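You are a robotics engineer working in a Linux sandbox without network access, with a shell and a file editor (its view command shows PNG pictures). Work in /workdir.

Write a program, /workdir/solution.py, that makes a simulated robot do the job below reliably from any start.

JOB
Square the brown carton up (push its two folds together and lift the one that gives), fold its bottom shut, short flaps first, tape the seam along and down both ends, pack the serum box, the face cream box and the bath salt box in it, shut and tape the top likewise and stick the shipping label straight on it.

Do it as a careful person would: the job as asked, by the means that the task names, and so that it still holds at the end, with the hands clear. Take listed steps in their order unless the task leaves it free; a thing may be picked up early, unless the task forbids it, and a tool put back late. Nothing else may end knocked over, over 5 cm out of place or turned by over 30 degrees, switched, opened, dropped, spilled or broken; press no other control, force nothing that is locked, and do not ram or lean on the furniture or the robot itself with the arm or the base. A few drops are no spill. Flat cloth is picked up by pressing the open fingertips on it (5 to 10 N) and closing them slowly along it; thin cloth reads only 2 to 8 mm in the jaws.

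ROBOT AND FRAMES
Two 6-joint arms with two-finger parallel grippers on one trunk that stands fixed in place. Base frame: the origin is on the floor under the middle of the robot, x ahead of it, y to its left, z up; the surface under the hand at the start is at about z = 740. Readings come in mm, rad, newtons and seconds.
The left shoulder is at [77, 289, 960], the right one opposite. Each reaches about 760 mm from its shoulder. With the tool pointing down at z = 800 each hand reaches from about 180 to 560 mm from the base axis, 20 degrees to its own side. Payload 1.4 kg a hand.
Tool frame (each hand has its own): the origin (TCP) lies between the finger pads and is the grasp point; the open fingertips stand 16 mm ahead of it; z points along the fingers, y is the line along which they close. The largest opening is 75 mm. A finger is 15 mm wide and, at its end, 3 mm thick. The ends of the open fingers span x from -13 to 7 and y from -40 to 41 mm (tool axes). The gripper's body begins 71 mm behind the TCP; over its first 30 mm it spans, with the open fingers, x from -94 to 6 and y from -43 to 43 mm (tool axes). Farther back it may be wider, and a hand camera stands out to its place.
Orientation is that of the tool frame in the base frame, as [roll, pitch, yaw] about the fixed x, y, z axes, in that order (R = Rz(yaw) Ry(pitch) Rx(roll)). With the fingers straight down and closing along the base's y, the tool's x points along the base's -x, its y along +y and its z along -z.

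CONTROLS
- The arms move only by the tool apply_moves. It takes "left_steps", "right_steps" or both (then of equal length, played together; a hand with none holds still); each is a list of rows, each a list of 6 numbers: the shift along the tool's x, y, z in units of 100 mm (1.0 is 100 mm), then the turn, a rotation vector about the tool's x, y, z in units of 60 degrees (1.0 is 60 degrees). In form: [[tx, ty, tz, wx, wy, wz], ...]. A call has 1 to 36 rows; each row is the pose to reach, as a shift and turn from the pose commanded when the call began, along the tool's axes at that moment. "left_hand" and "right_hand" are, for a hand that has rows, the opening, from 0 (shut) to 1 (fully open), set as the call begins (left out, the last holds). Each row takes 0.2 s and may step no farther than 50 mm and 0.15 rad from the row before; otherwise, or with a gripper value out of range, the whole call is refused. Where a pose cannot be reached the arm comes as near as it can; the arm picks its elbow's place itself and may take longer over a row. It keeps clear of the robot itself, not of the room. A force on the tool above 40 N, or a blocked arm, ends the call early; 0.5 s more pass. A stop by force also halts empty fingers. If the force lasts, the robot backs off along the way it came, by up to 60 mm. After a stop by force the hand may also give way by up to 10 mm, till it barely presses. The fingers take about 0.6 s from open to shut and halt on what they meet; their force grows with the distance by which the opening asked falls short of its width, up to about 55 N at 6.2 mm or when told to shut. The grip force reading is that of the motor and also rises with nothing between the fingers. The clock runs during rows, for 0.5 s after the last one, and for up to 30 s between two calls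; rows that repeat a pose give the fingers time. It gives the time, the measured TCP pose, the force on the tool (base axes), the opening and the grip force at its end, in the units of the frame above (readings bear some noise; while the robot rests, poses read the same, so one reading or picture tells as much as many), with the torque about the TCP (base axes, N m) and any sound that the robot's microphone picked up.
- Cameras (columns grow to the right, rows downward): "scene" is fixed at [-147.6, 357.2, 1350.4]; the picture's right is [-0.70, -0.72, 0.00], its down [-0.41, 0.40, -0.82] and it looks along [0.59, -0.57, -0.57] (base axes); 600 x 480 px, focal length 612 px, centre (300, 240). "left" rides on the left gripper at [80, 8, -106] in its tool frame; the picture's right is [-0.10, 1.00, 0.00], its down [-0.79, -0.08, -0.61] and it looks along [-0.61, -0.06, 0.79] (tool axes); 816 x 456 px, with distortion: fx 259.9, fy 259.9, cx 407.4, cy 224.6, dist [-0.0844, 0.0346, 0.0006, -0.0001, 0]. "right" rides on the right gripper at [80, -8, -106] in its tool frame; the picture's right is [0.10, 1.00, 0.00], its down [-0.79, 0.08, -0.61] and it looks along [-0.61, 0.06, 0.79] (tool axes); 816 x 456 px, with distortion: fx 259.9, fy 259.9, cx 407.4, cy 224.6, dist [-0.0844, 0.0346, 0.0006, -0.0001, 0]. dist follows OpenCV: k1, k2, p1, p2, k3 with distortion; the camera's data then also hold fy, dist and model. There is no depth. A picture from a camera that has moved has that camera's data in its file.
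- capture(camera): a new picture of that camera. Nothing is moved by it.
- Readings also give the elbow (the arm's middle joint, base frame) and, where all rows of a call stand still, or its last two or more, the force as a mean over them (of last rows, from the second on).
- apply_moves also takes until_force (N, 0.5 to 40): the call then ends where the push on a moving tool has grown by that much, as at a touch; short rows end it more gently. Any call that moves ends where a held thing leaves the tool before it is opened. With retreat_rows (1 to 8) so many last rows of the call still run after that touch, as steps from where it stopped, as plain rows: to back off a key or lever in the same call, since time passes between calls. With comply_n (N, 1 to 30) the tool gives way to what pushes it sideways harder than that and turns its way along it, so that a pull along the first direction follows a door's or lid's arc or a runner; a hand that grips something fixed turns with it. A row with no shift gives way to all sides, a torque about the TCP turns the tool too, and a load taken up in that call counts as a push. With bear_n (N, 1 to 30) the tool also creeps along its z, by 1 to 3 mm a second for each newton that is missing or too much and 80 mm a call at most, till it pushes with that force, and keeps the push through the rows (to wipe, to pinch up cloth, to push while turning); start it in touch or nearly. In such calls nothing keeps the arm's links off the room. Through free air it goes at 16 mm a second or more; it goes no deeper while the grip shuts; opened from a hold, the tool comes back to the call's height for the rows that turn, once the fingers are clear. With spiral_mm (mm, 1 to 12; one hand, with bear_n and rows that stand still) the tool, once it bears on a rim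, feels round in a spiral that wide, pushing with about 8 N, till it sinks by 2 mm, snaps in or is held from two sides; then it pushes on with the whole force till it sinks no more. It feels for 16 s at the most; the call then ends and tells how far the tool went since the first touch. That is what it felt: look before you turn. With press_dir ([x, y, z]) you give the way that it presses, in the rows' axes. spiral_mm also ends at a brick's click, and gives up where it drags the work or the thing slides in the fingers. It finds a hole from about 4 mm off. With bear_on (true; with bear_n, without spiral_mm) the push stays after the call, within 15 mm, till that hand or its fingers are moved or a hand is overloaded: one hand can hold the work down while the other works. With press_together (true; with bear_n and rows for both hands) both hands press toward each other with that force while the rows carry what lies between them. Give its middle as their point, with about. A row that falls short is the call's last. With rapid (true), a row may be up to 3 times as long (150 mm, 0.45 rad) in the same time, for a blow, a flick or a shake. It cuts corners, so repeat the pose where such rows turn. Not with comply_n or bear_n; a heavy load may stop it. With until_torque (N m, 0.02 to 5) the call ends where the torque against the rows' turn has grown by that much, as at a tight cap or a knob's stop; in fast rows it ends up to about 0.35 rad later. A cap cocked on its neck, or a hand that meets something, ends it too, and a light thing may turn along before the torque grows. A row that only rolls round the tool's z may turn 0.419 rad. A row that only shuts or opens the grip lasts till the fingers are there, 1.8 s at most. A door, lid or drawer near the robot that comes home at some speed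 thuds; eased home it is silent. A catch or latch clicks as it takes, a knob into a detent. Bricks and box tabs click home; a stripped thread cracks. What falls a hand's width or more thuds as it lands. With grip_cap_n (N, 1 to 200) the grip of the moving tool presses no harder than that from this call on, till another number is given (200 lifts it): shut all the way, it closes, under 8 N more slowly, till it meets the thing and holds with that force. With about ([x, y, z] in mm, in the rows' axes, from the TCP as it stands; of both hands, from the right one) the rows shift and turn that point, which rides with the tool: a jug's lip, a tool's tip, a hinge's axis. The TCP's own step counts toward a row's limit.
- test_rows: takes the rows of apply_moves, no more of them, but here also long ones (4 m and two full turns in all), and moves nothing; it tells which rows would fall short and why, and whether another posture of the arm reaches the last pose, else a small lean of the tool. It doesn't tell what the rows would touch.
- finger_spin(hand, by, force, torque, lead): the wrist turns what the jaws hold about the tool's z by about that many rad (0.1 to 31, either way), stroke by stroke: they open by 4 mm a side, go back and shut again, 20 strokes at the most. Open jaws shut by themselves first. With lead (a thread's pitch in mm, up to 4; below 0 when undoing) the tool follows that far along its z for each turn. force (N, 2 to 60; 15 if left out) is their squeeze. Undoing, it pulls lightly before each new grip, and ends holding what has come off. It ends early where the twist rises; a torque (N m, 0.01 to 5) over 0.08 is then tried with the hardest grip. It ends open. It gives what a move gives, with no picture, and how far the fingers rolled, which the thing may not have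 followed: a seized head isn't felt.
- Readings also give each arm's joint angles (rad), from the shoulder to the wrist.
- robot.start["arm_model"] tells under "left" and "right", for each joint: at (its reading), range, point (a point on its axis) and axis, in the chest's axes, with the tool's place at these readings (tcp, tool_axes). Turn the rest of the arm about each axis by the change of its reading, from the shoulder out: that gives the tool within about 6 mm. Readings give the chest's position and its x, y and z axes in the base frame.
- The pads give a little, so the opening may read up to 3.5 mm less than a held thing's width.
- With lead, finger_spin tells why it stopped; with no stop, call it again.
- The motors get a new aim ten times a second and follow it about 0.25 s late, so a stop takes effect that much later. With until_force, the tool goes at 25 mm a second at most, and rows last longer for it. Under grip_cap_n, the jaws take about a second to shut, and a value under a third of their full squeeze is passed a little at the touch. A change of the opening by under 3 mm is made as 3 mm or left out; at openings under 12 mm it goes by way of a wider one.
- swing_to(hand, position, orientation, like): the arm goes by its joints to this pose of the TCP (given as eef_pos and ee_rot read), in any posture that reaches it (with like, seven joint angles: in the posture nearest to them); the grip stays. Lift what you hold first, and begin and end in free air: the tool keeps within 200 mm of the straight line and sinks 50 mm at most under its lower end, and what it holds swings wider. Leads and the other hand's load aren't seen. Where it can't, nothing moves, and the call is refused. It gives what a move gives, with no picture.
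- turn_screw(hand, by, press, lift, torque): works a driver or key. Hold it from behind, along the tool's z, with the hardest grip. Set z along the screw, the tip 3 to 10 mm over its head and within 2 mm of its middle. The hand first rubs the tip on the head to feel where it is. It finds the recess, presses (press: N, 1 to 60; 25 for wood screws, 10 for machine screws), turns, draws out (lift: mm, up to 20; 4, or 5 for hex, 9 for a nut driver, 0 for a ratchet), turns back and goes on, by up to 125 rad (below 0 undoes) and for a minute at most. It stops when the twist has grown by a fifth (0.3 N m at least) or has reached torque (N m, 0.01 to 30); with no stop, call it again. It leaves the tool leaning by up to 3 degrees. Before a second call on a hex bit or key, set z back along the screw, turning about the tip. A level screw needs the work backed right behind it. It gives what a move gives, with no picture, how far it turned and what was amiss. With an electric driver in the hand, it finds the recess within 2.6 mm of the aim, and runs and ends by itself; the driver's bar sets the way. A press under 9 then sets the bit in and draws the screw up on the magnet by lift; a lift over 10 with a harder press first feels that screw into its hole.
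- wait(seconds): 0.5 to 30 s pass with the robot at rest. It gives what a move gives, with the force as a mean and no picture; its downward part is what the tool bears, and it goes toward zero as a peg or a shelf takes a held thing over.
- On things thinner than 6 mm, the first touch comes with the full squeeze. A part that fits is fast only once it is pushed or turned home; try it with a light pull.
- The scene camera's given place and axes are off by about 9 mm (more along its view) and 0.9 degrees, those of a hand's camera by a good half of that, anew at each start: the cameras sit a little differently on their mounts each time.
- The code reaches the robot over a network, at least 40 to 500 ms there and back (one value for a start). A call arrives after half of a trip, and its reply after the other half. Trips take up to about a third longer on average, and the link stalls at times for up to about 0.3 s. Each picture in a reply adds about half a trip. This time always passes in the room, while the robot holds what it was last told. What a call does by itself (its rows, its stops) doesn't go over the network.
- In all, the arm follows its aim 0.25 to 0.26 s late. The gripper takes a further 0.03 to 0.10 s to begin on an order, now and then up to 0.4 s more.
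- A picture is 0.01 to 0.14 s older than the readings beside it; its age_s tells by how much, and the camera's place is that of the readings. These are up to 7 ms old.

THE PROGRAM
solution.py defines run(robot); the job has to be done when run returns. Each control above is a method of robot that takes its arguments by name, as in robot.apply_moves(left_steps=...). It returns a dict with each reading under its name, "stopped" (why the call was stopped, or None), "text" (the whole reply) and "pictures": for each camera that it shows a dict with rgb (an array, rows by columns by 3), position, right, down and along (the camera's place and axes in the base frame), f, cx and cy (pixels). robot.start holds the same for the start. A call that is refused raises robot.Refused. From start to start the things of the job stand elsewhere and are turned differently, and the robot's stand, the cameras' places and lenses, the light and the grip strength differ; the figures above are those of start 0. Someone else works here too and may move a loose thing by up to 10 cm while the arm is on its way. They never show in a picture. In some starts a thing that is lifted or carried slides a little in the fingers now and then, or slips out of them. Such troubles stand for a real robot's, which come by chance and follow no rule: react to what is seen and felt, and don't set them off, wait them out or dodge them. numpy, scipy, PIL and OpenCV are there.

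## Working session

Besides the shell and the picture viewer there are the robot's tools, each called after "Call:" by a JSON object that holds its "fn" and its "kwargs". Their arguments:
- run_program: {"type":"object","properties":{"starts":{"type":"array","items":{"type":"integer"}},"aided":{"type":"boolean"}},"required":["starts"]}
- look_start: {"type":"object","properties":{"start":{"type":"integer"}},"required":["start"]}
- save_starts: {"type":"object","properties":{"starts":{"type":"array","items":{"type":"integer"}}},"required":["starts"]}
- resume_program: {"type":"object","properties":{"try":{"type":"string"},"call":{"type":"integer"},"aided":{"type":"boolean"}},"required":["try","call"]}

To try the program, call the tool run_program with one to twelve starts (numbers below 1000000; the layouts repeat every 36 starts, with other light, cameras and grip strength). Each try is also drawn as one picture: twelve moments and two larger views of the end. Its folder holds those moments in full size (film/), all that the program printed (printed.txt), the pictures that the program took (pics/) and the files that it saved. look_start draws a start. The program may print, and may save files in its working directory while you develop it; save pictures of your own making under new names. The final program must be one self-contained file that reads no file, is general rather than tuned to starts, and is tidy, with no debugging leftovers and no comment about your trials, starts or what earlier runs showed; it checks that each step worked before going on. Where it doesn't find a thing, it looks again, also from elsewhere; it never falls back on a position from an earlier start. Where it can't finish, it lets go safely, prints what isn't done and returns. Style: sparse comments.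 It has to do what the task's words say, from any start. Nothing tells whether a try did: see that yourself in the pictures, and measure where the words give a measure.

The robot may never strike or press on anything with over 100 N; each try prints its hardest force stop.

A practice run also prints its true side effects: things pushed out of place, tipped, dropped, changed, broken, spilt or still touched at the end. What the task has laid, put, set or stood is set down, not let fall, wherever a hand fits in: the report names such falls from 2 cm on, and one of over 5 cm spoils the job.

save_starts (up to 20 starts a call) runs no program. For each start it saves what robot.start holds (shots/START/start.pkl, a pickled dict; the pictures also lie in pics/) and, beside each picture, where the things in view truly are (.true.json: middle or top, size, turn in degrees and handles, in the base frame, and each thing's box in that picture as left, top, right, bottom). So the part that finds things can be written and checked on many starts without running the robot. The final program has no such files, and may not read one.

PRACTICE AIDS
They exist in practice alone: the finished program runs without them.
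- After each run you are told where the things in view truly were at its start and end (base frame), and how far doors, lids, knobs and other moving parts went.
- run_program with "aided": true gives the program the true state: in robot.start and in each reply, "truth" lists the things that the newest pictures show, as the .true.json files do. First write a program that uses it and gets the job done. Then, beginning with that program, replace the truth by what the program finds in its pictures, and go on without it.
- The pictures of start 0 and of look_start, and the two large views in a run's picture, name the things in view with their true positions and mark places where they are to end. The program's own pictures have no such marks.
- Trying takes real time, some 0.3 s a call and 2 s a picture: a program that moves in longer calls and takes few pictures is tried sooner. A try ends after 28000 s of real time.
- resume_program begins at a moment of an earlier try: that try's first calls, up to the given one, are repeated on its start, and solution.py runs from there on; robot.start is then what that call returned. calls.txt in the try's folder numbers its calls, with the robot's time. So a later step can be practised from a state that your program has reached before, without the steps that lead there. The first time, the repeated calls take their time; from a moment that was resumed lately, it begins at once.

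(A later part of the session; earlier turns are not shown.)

```bash
cd /workdir; ls lib; wc -l lib/*.py
```

```text
__pycache__
a_geom.py
b2_cam.py
b3_find.py
b4_carton.py
b5_look.py
b_motion.py
c_flaps.py
d_tape.py
dev.py
f_turn.py
g_pack.py
h_square.py
i_label.py
j_job.py
   199 lib/a_geom.py
   193 lib/b2_cam.py
   246 lib/b3_find.py
   115 lib/b4_carton.py
   157 lib/b5_look.py
   307 lib/b_motion.py
   121 lib/c_flaps.py
   196 lib/d_tape.py
   123 lib/dev.py
   148 lib/f_turn.py
   162 lib/g_pack.py
   176 lib/h_square.py
    74 lib/i_label.py
    53 lib/j_job.py
  2270 total
```

```bash
cd /workdir; cat lib/a_geom.py lib/b_motion.py
```

```text
import contextlib
import copy
import itertools

import cv2
import numpy as np
from scipy.optimize import least_squares
from scipy.spatial.transform import Rotation

HANDS = ("left", "right")
OTHER = {"left": "right", "right": "left"}
SIDE = {"left": 1.0, "right": -1.0}
X, Y, Z = np.eye(3)
TABLE = 740.0


# ---------------------------------------------------------------- geometry

def unit(v):
    v = np.asarray(v, float)
    return v / np.linalg.norm(v, axis=-1, keepdims=True)


def dot(a, b):
    return (a * b).sum(-1)


def rot(axis, deg):
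    v = unit(axis) * np.radians(np.asarray(deg, float))[..., None]
    return Rotation.from_rotvec(v.reshape(-1, 3)).as_matrix().reshape(v.shape[:-1] + (3, 3))


def rotvec(R):
    return Rotation.from_matrix(R.reshape(-1, 3, 3)).as_rotvec().reshape(R.shape[:-1])


def pose(p=(0, 0, 0), R=np.eye(3)):
    p, R = np.asarray(p, float), np.asarray(R, float)
    T = np.zeros(np.broadcast_shapes(p.shape[:-1], R.shape[:-2]) + (4, 4))
    T[..., :3, :3], T[..., :3, 3], T[..., 3, 3] = R, p, 1.0
    return T


def inv(T):
    return np.linalg.inv(T)


def put(T, pts):
    return np.asarray(pts, float) @ T[:3, :3].T + T[:3, 3]


def spun(R, v):
    return (R[..., :3, :3] @ np.asarray(v, float)[..., None])[..., 0]


def frame(z, x):
    """Axes with the given z, and x as near to the given one as can be."""
    z = unit(z)
    x = unit(x - z * dot(np.asarray(x, float), z)[..., None])
    z = np.broadcast_to(z, x.shape)
    return np.stack([x, np.cross(z, x), z], -1)


def heading(deg):
    a = np.radians(deg)
    return np.stack([np.cos(a), np.sin(a), 0.0 * a], -1)


def bearing(v):
    return float(np.degrees(np.arctan2(v[1], v[0])))


def wrap(deg, period=360.0):
    return (deg + period / 2) % period - period / 2


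def shifted(T, d):
    return pose(T[..., :3, 3] + d, T[..., :3, :3])


def blend(A, B, s):
    R = A[:3, :3] @ Rotation.from_rotvec(s * rotvec(A[:3, :3].T @ B[:3, :3])).as_matrix()
    return pose(A[:3, 3] + s * (B[:3, 3] - A[:3, 3]), R)


def apart(A, B):
    """Distance and angle between poses."""
    cos = ((A[..., :3, :3] * B[..., :3, :3]).sum((-1, -2)) - 1) / 2
    return np.linalg.norm(B[..., :3, 3] - A[..., :3, 3], axis=-1), np.arccos(np.clip(cos, -1, 1))


def orientations(axis, upto, step=12, rolls=20):
    """Tool orientations whose fingers lie within upto degrees of axis."""
    F = frame(axis, np.array([-1.0, 0.013, -0.7]))
    zs = [F[:, 2]]
    for t in np.radians(np.arange(step, upto + 1, step)):
        a = np.linspace(0, 2 * np.pi, max(4, int(2 * np.pi * np.sin(t) / np.radians(step))), endpoint=False)
        zs += list(np.c_[np.sin(t) * np.cos(a), np.sin(t) * np.sin(a), np.full(len(a), np.cos(t))] @ F.T)
    return (frame(np.array(zs), F[:, 0] + 0.01)[:, None] @ rot(Z, np.arange(0, 360, rolls))).reshape(-1, 3, 3)


# ---------------------------------------------------------------- the arm

Q_LO = np.array([-2.583, -1.536, 0.035, -1.536, 0.035, -2.059])
Q_HI = np.array([3.019, 2.059, 3.054, 1.536, 3.107, 2.059])
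UPPER, FORE, FORE_BEND = 264.0, float(np.hypot(245.0, 60.0)), float(np.arctan2(60.0, 245.0))
WRIST, HAND_LEN, HAND_OFF = 74.0, 166.3, 44.0
TIP = np.array([1.0, 0.0, 16.0])
TIP_CORNERS = np.array([[x, y, 16.0] for x in (7, -5) for y in (2, -2)])


def root(hand):
    return np.array([60.0, 300.0 * SIDE[hand], 960.0])


def nominal_mount(hand):
    return pose([79.5, 7.7 * SIDE[hand], -106.0], frame([-0.6092, -0.0597 * SIDE[hand], 0.7908], [-0.0975 * SIDE[hand], 0.9952, 0.0]))


def links(hand, q):
    """Points on the six joint axes, the axes, and the tool's pose."""
    s = SIDE[hand]
    q1, q2, q3, q4, q5, q6 = (np.asarray(q)[..., i, None] for i in range(6))
    e = np.cos(q1) * X - s * np.sin(q1) * Y
    n = np.cos(q1) * Y + s * np.sin(q1) * X
    along = lambda a: np.sin(a) * e + np.cos(a) * Z
    shoulder = root(hand) + 20.0 * e
    elbow = shoulder + UPPER * along(q2)
    wrist = elbow + FORE * along(q2 + q3 - FORE_BEND)
    d = along(q2 + q3 + q4)
    centre = wrist + WRIST * d
    b = s * (q5 - np.pi / 2)
    z, y0 = np.cos(b) * d + np.sin(b) * n, np.cos(b) * n - np.sin(b) * d
    k = np.cross(n, d)
    x = np.cos(q6) * k - s * np.sin(q6) * y0
    T = pose(centre + HAND_LEN * z + HAND_OFF * x, np.stack([x, np.cross(z, x), z], -1))
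    points = np.stack([root(hand) + 0 * e, shoulder, elbow, wrist, centre, centre], -2)
    return points, np.stack([-s * Z + 0 * e, n, n, n, -s * k, -s * z], -2), T


def fk(hand, q):
    return links(hand, q)[2]


def ik(hand, T):
    """Joint angles for a tool pose, and the reach to spare in units of 100 mm."""
    s = SIDE[hand]
    x, z = T[..., :3, 0], T[..., :3, 2]
    v = T[..., :3, 3] - HAND_LEN * z - HAND_OFF * x - root(hand)
    yaw = np.arctan2(v[..., 1], v[..., 0])
    e, n = heading(np.degrees(yaw)), heading(np.degrees(yaw) + 90)
    b = np.arcsin(np.clip(dot(z, n), -1, 1))
    a4 = np.arctan2(dot(z, e), z[..., 2]) % (2 * np.pi)
    d = np.sin(a4)[..., None] * e + np.cos(a4)[..., None] * Z
    r, h = dot(v, e) - 20.0 - WRIST * np.sin(a4), v[..., 2] - WRIST * np.cos(a4)
    reach = np.hypot(r, h)
    bend = np.arccos(np.clip((reach ** 2 - UPPER ** 2 - FORE ** 2) / (2 * UPPER * FORE), -1, 1))
    q2 = np.arctan2(r, h) - np.arctan2(FORE * np.sin(bend), UPPER + FORE * np.cos(bend))
    q3 = bend + FORE_BEND
    y0 = np.cos(b)[..., None] * n - np.sin(b)[..., None] * d
    roll = np.arctan2(dot(x, y0), dot(x, np.cross(y0, z)))
    return np.stack([-s * yaw, q2, q3, a4 - q2 - q3, np.pi / 2 + s * b, -s * roll], -1), (UPPER + FORE - 4.0 - reach) / 100.0


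def hand_balls(opening):
    """Spheres (x, y, z, radius) round the hand in its tool frame; the first four are the fingertips."""
    finger = [(7, 2, 16), (-5, 2, 16), (7, 6, -10), (-22, 6, -10), (8, 15, -32), (-42, 15, -28), (-66, 20, -39),
              (-92, 24, -45), (8, 25, -60), (-42, 25, -60), (-92, 24, -65)]
    balls = [(x, s * (opening / 2 + y), z, 0) for x, y, z in finger for s in (-1, 1)]
    balls += [(x, y, -85, 15) for x in (-8, -44, -80) for y in (-32, 0, 32)]
    balls += [(-44, 0, -120, 36), (-44, 0, -166, 46), (85, 0, -122, 24), (50, 0, -125, 9), (20, 0, -125, 9)]
    return np.array(balls, float)


def box(p, R, half):
    return pose(p, R), np.asarray(half, float)


def box_gap(balls, T, half):
    d = np.abs((balls[..., :3] - T[:3, 3].astype(np.float32)) @ T[:3, :3].astype(np.float32)) - half.astype(np.float32)
    out = np.maximum(d, 0)
    return np.sqrt(np.einsum("...i,...i", out, out)) + np.minimum(np.maximum(np.maximum(d[..., 0], d[..., 1]), d[..., 2]), 0) - balls[..., 3]


def clearance(balls, boxes):
    gap = np.full(balls.shape[:-2], 200.0)
    for T, half in boxes:
        gap = np.minimum(gap, box_gap(balls, T, half).min(-1))
    return gap


def ball_gap(A, B):
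    a, b = A[..., :3] - np.float32([400, 0, 900]), B[..., :3] - np.float32([400, 0, 900])
    d2 = dot(a, a)[..., :, None] + dot(b, b)[..., None, :] - 2 * a @ np.swapaxes(b, -1, -2)
    return (np.sqrt(np.maximum(d2, 0)) - A[..., :, None, 3] - B[..., None, :, 3]).min((-1, -2))


TRUNK = [box([0, 0, 700], np.eye(3), [135, 360, 200])] + [box([60, y, 950], np.eye(3), [60, 60, 60]) for y in (-300, 300)]
TOP = [box([600, 0, TABLE - 50], np.eye(3), [450, 1200, 50])]
from a_geom import *
def trace(*a):  #D
    f = lambda w, i=0: w.arm.hand[0] + ':' + ','.join(f'{k[:4]}{m[i]:.1f}' for k, m in w.margins.items())  #D
    print('   ', *[f(x) if isinstance(x, Ways) else f(*x) if isinstance(x, tuple) and isinstance(x[0], Ways) else np.round(x, 1).tolist() if isinstance(x, (np.ndarray, float, np.floating)) else x for x in a], flush=True)  #D


# ---------------------------------------------------------------- moving

STIFFNESS = np.array([80.0, 80, 80, 10, 10, 10])
STICTION = np.array([.005, .012, .011, .010, .008, .007])
NO_FORCE = np.zeros(3)


class Failed(Exception):
    pass


class Stopped(Failed):
    pass


class Moved(Failed):
    pass


class Arm:
    """One arm: its calibration, what it was told, and what it holds."""

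    def __init__(self, hand):
        self.hand = hand
        self.base, self.offset, self.mount = np.eye(4), np.zeros(6), nominal_mount(hand)
        self.q = self.read = self.command = self.aim = None
        self.opening = self.width = 75.0
        self.push, self.play = NO_FORCE, np.zeros(6)
        self.wood = np.zeros(3, np.float32)
        self.release()

    def hold(self, balls, weight=0.0, centre=NO_FORCE, lever=NO_FORCE):
        self.held, self.weight, self.centre, self.lever = balls, weight, centre, lever

    def release(self):
        self.hold(np.zeros((0, 4)))

    def tool(self, q):
        return self.base @ fk(self.hand, q + self.offset)

    @property
    def at(self):
        return self.tool(self.q)

    @property
    def goal(self):
        return self.tool(self.aim)

    def solve(self, T):
        """Joint readings for a true tool pose, and their least distance to a limit."""
        q, spare = ik(self.hand, inv(self.base) @ T)
        q = q - self.offset
        return q, np.minimum(np.minimum(q - Q_LO, Q_HI - q).min(-1), 3 * spare)

    def balls(self, q, opening=None):
        """Spheres round the hand, what it holds and, last of all, five along the forearm."""
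        points, _, T = links(self.hand, q + self.offset)
        B = np.r_[hand_balls(self.width if opening is None else opening), self.held]
        k = np.linspace(0, 1, 5)[:, None]
        P = np.concatenate([B[:, :3] @ np.swapaxes(T[..., :3, :3], -1, -2) + T[..., None, :3, 3],
                            points[..., 3:4, :] * (1 - k) + points[..., 2:3, :] * k], -2)
        radii = np.broadcast_to(np.r_[B[:, 3], 46, 38, 38, 45, 55][:, None], P.shape[:-1] + (1,))
        return np.concatenate([put(self.base, P), radii], -1).astype(np.float32)

    def lag(self, q, force):
        """How far the soft joints give under a force of the tool and the weight that it carries."""
        points, axes, T = links(self.hand, q)
        torque = np.cross(axes, (put(T, self.lever) - points) / 1000) @ force
        return (torque + self.weight * np.cross(axes, (put(T, self.centre) - points) / 1000)[:, 2]) / STIFFNESS

    def order(self, q, force):
        self.play = np.clip(self.play + 1.5 * (q - self.aim), -STICTION, STICTION)
        self.aim, self.push = q, force
        return fk(self.hand, np.clip(q + self.play + self.lag(q, force), Q_LO + .01, Q_HI - .01))

    def exerted(self):
        """The force of the tool, by how far the joints trail their command."""
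        idle = self.lag(self.q, NO_FORCE)
        J = np.array([self.lag(self.q, e) - idle for e in np.eye(3)]).T
        return np.linalg.lstsq(J, ik(self.hand, self.command)[0] - self.q - self.play - idle, rcond=None)[0]


class Ways:
    """Candidate tool paths (candidates x keys) of one arm, scored by their worst margin; 1 is ample."""

    def __init__(self, arm, T, opening=0.0, count=600):
        q, room = arm.solve(T)
        keep = np.argsort(-room.min(1))[:max(int((room.min(1) > 0.08).sum()), 10)]
        self.arm, self.T, self.index, self.count = arm, T[keep], keep, count
        self.balls = arm.balls(q[keep], opening)
        self.margins = {"reach": room[keep].min(1) / 0.25, "trunk": clearance(self.balls[..., :-3, :], TRUNK).min(1) / 25}
        self.bonus = -0.12 * np.abs(q[keep, 0] - arm.aim).max(-1)

    def clear(self, name, boxes, mm, keys=slice(None), first=0):
        self.margins[name] = clearance(self.balls[:, keys, first:], boxes).min(1) / mm
        return self.prune()

    def slope(self, touched, keys, give=0.0):
        """The fingers have to stand off what their tips touch."""
        far = np.minimum(np.linalg.norm(hand_balls(0)[4:, :3] - TIP, axis=1), 70)
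        gaps = [box_gap(self.balls[:, k, 4:4 + len(far)], *b) / far for k, b in zip(keys, touched)]
        self.margins["slope"] = (np.min(gaps, (0, 2)) + give) / 0.25
        return self.prune()

    def score(self):
        M = np.array(list(self.margins.values()))
        return np.minimum(M.min(0), 1.3) + 0.2 * np.minimum(M, 2).mean(0) + self.bonus

    def prune(self, count=None):
        keep = np.argsort(-self.score())[:count or self.count]
        self.T, self.balls, self.index, self.bonus = self.T[keep], self.balls[keep], self.index[keep], self.bonus[keep]
        self.margins = {k: m[keep] for k, m in self.margins.items()}
        return self

    def margin(self, i=0):
        return np.min([m[i] for m in self.margins.values()], 0)

    def by_group(self, groups, size):
        """The best margin in each group of size candidates."""
        best = np.full(groups, -9.0)
        np.maximum.at(best, self.index // size, self.margin(slice(None)))
        return best

    def best(self):
        trace('way', self.arm.hand, self)  #D
        if self.margin() < 0:
            raise Failed("the hand cannot get there")
        return list(self.T[0])


def best_pair(a, b, keys=(-1,)):
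    """The best two ways of the two arms that keep apart."""
    ia, ib = (np.unique(np.geomspace(1, len(w.T), 36).astype(int) - 1) for w in (a, b))
    A, B = (w.balls[i][:, [min(k, w.T.shape[1] - 1) for k in keys], ::2] for w, i in ((a, ia), (b, ib)))
    gap = np.array([ball_gap(one, B).min(1) for one in A])
    sa, sb = a.score()[ia][:, None], b.score()[ib][None]
    i, j = np.unravel_index(np.argmax(np.minimum(np.minimum(sa, sb), (gap - 15) / 22) + 0.3 * (sa + sb)), gap.shape)
    trace('pair', round(float(gap[i, j])), (a, ia[i]), (b, ib[j]))  #D
    if min(a.margin(ia[i]), b.margin(ib[j]), gap[i, j]) < 0:
        raise Failed("the hands cannot get there")
    return a.T[ia[i]], b.T[ib[j]]


POINTING = orientations(-Z, 96)


def fingertip_paths(points, normals, turns=None, facing=0.15):
    """Poses of shut fingers whose tips touch a surface at the points, in all orientations that face it."""
    R = POINTING[:, None] if turns is None else (turns[:, None] @ POINTING[None, :, None]).reshape(-1, len(points), 3, 3)
    R = np.broadcast_to(R, (len(R), len(points), 3, 3))
    R = R[(dot(R[..., 2], normals) < -facing).all(1)]
    return touching(points, normals, R)


def touching(points, normals, R):
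    tips = TIP_CORNERS @ np.swapaxes(R, -1, -2)
    middle = tips.mean(-2)
    sunk = dot(tips, normals[..., None, :]).min(-1) - dot(middle, normals)
    return pose(points - middle - sunk[..., None] * normals, R)


def resting_pose(hand):
    return pose([300, 380 * SIDE[hand], 980], frame([0.2, 0, -1], -X))


class Mover:
    def __init__(self, robot):
        self.robot, self.heard = robot, ""
        self.arms = {h: Arm(h) for h in HANDS}
        self.left, self.right = self.arms["left"], self.arms["right"]
        self.rng = np.random.default_rng(0)
        self.note(robot.start)
        for arm in self.arms.values():
            arm.command, arm.aim = arm.read, arm.q

    def note(self, reply):
        for h, arm in self.arms.items():
            if h + "_eef_pos" in reply:
                arm.read = pose(reply[h + "_eef_pos"], Rotation.from_euler("xyz", reply[h + "_ee_rot"]).as_matrix())
                arm.q, arm.opening = np.delete(reply[h + "_joint angles"], 2), reply[h + "_opening"]
        return reply

    def call(self, name, **args):
        return self.note(getattr(self.robot, name)(**args))

    def play(self, paths, grips=None, hold=0, fast=False, **options):
        """Runs lists of (joint readings, force) as rows."""
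        grips = grips or {}
        paths = {h: paths.get(h) or [(self.arms[h].aim, self.arms[h].push)] for h in {*paths, *grips}}
        count = max(map(len, paths.values())) + hold
        raw = {h: [self.arms[h].command] + [self.arms[h].order(*p[min(i, len(p) - 1)]) for i in range(count)]
               for h, p in paths.items()}
        limit = np.array([49.0, 0.148]) * (3 if fast else 1)
        rows = {h: [] for h in raw}
        for i in range(count):
            parts = int(max(np.max(apart(p[i], p[i + 1]) / limit) for p in raw.values())) + 1
            for h, p in raw.items():
                rows[h] += [blend(p[i], p[i + 1], (j + 1) / parts) for j in range(parts)]
        if fast:
            options["rapid"] = True
        for first in range(0, len(next(iter(rows.values()))), 36):
            args = dict(options)
            for h, p in rows.items():
                arm, part = self.arms[h], p[first:first + 36]
                D = inv(arm.command) @ np.array(part)
                args[h + "_steps"] = np.c_[D[:, :3, 3] / 100, rotvec(D[:, :3, :3]) / (np.pi / 3)].tolist()
                arm.command = part[-1]
                if h in grips and not first:
                    args[h + "_hand"], arm.width = grips[h] / 75.0, grips[h]
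            reply = self.call("apply_moves", **args)
            self.heard += "".join(line for line in reply["text"].splitlines() if line.startswith("heard"))
            if reply["stopped"] or "out of reach" in reply["text"]:
                for h in rows:
                    self.settle(self.arms[h])
                raise Stopped(reply["stopped"] or "a pose is out of reach")

    def settle(self, arm):
        """After a call that was cut short, sets the arm's command to where it stands."""
        arm.command, arm.aim, arm.push, arm.play = arm.read, arm.q, NO_FORCE, np.zeros(6)
        try:
            self.call("swing_to", hand=arm.hand, position=arm.read[:3, 3].tolist(), like=np.insert(arm.q, 2, 0.0).tolist(),
                      orientation=Rotation.from_matrix(arm.read[:3, :3]).as_euler("xyz").tolist())
        except self.robot.Refused:
            pass

    def go(self, mm=35.0, rad=0.12, rows=1, grips=None, hold=0, options=None, **goals):
        """Straight moves, in step for both hands, through lists of poses or of (pose, force)."""
        legs = {}
        for h, G in goals.items():
            G = [g if isinstance(g, tuple) else (g, NO_FORCE) for g in (G if isinstance(G, list) else [G])]
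            legs[h] = [(self.arms[h].goal, self.arms[h].push)] + G
        paths = {h: [] for h in legs}
        for i in range(max(map(len, legs.values()), default=1) - 1):
            moving = {h: L[i:i + 2] for h, L in legs.items() if i + 1 < len(L)}
            n = max([rows] + [int(np.ceil(np.max(apart(a[0], b[0]) / np.array([mm, rad])))) for a, b in moving.values()])
            for h, ((A, f), (B, g)) in moving.items():
                for s in np.arange(1, n + 1) / n:
                    paths[h].append((self.arms[h].solve(blend(A, B, s))[0], f + (g - f) * s))
        self.play(paths, grips, hold, **(options or {}))

    def curve(self, arm, goal, boxes, other, opening, margin=25.0):
        """A joint-space curve to goal that keeps off the boxes and the other arm, and how badly it fails to."""
        s = np.linspace(0, 1, 25)[:, None]
        line, bows = arm.aim + s * (goal - arm.aim), np.c_[3 * s * (1 - s) ** 2, 3 * s * s * (1 - s)]

        def gaps(Q):
            B = arm.balls(Q, opening)
            gap = np.minimum(clearance(B, boxes), clearance(B[..., :-3, :], TRUNK))
            return B, gap if other is None else np.minimum(gap, ball_gap(B, other) - 12)

        ends, end_gaps = gaps(line[[0, -1]])

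        def cost(bend):
            Q = np.clip(line + bows @ bend, np.minimum(Q_LO + .05, line), np.maximum(Q_HI - .05, line))
            Q[..., 2] = np.maximum(Q[..., 2], np.minimum(0.55, line[:, 2]))
            B, gap = gaps(Q)
            away = [np.linalg.norm(B[..., ::6, :3] - e[::6, :3], axis=-1).min(-1) for e in ends]
            need = np.minimum(margin, np.minimum(end_gaps[0] + 0.15 * away[0], end_gaps[1] + 0.15 * away[1]) - 2)
            T = fk(arm.hand, Q)
            mm, rad = apart(T[..., 1:, :, :], T[..., :-1, :, :])
            short = np.maximum(need - gap, 0)
            return np.maximum(mm / 45, rad / 0.14).sum(-1) + short.sum(-1) + 2 * short.max(-1), short.max(-1), Q

        best = [c[0] for c in cost(np.zeros((1, 2, 6)))]
        for attempt in range(4):
            if best[1] < 4 + 2 * attempt:
                break
            mean, spread = np.zeros((2, 6)), np.full((2, 6), 0.3 + 0.15 * attempt)
            for _ in range(7):
                bend = mean + spread * self.rng.standard_normal((40, 2, 6))
                bend[0] = mean
                total, short, Q = cost(bend)
                elite = np.argsort(total)[:6]
                mean, spread = bend[elite].mean(0), 0.5 * spread + 0.4 * bend[elite].std(0)
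                if total[elite[0]] < best[0]:
                    best = [total[elite[0]], short[elite[0]], Q[elite[0]]]
        return best[2], best[1]

    def travel(self, boxes, grips=None, speed=1.0, **goals):
        """Free moves round the obstacles, of both hands at once where they can pass each other."""
        grips = grips or {}
        wide = {h: max(arm.width, grips.get(h, 0)) for h, arm in self.arms.items()}
        goal = {h: self.arms[h].solve(T)[0] for h, T in goals.items()}
        shape = lambda h, q: self.arms[h].balls(q, wide[h])
        if len(goal) == 2:
            plan = {h: self.curve(self.arms[h], goal[h], boxes, None, wide[h]) for h in HANDS}
            gap = ball_gap(*(shape(h, plan[h][0]) for h in HANDS))
            if gap.min() < min(35, gap[0] - 2, gap[-1] - 2):
                first = max(HANDS, key=lambda h: ball_gap(shape(h, plan[h][0]), shape(OTHER[h], self.arms[OTHER[h]].aim)).min())
                for h in (first, OTHER[first]):
                    self.travel(boxes, {k: v for k, v in grips.items() if k == h}, speed, **{h: goals[h]})
                return
        else:
            plan = {h: self.curve(self.arms[h], goal[h], boxes, shape(OTHER[h], self.arms[OTHER[h]].aim), wide[h]) for h in goal}
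        if max(short for _, short in plan.values()) > 18:
            raise Failed("no free way for the arm")
        steps = [apart(T[1:], T[:-1]) for T in (fk(h, Q) for h, (Q, _) in plan.items())]
        time = np.r_[0, np.cumsum(np.max([np.maximum(mm / 45, rad / 0.135) for mm, rad in steps], 0) / speed + 1e-6)]
        when = np.linspace(0, time[-1], int(time[-1]) + 2)[1:]
        paths = {h: [(q, NO_FORCE) for q in np.array([np.interp(when, time, c) for c in Q.T]).T] for h, (Q, _) in plan.items()}
        self.play(paths, grips, fast=speed > 1)
```

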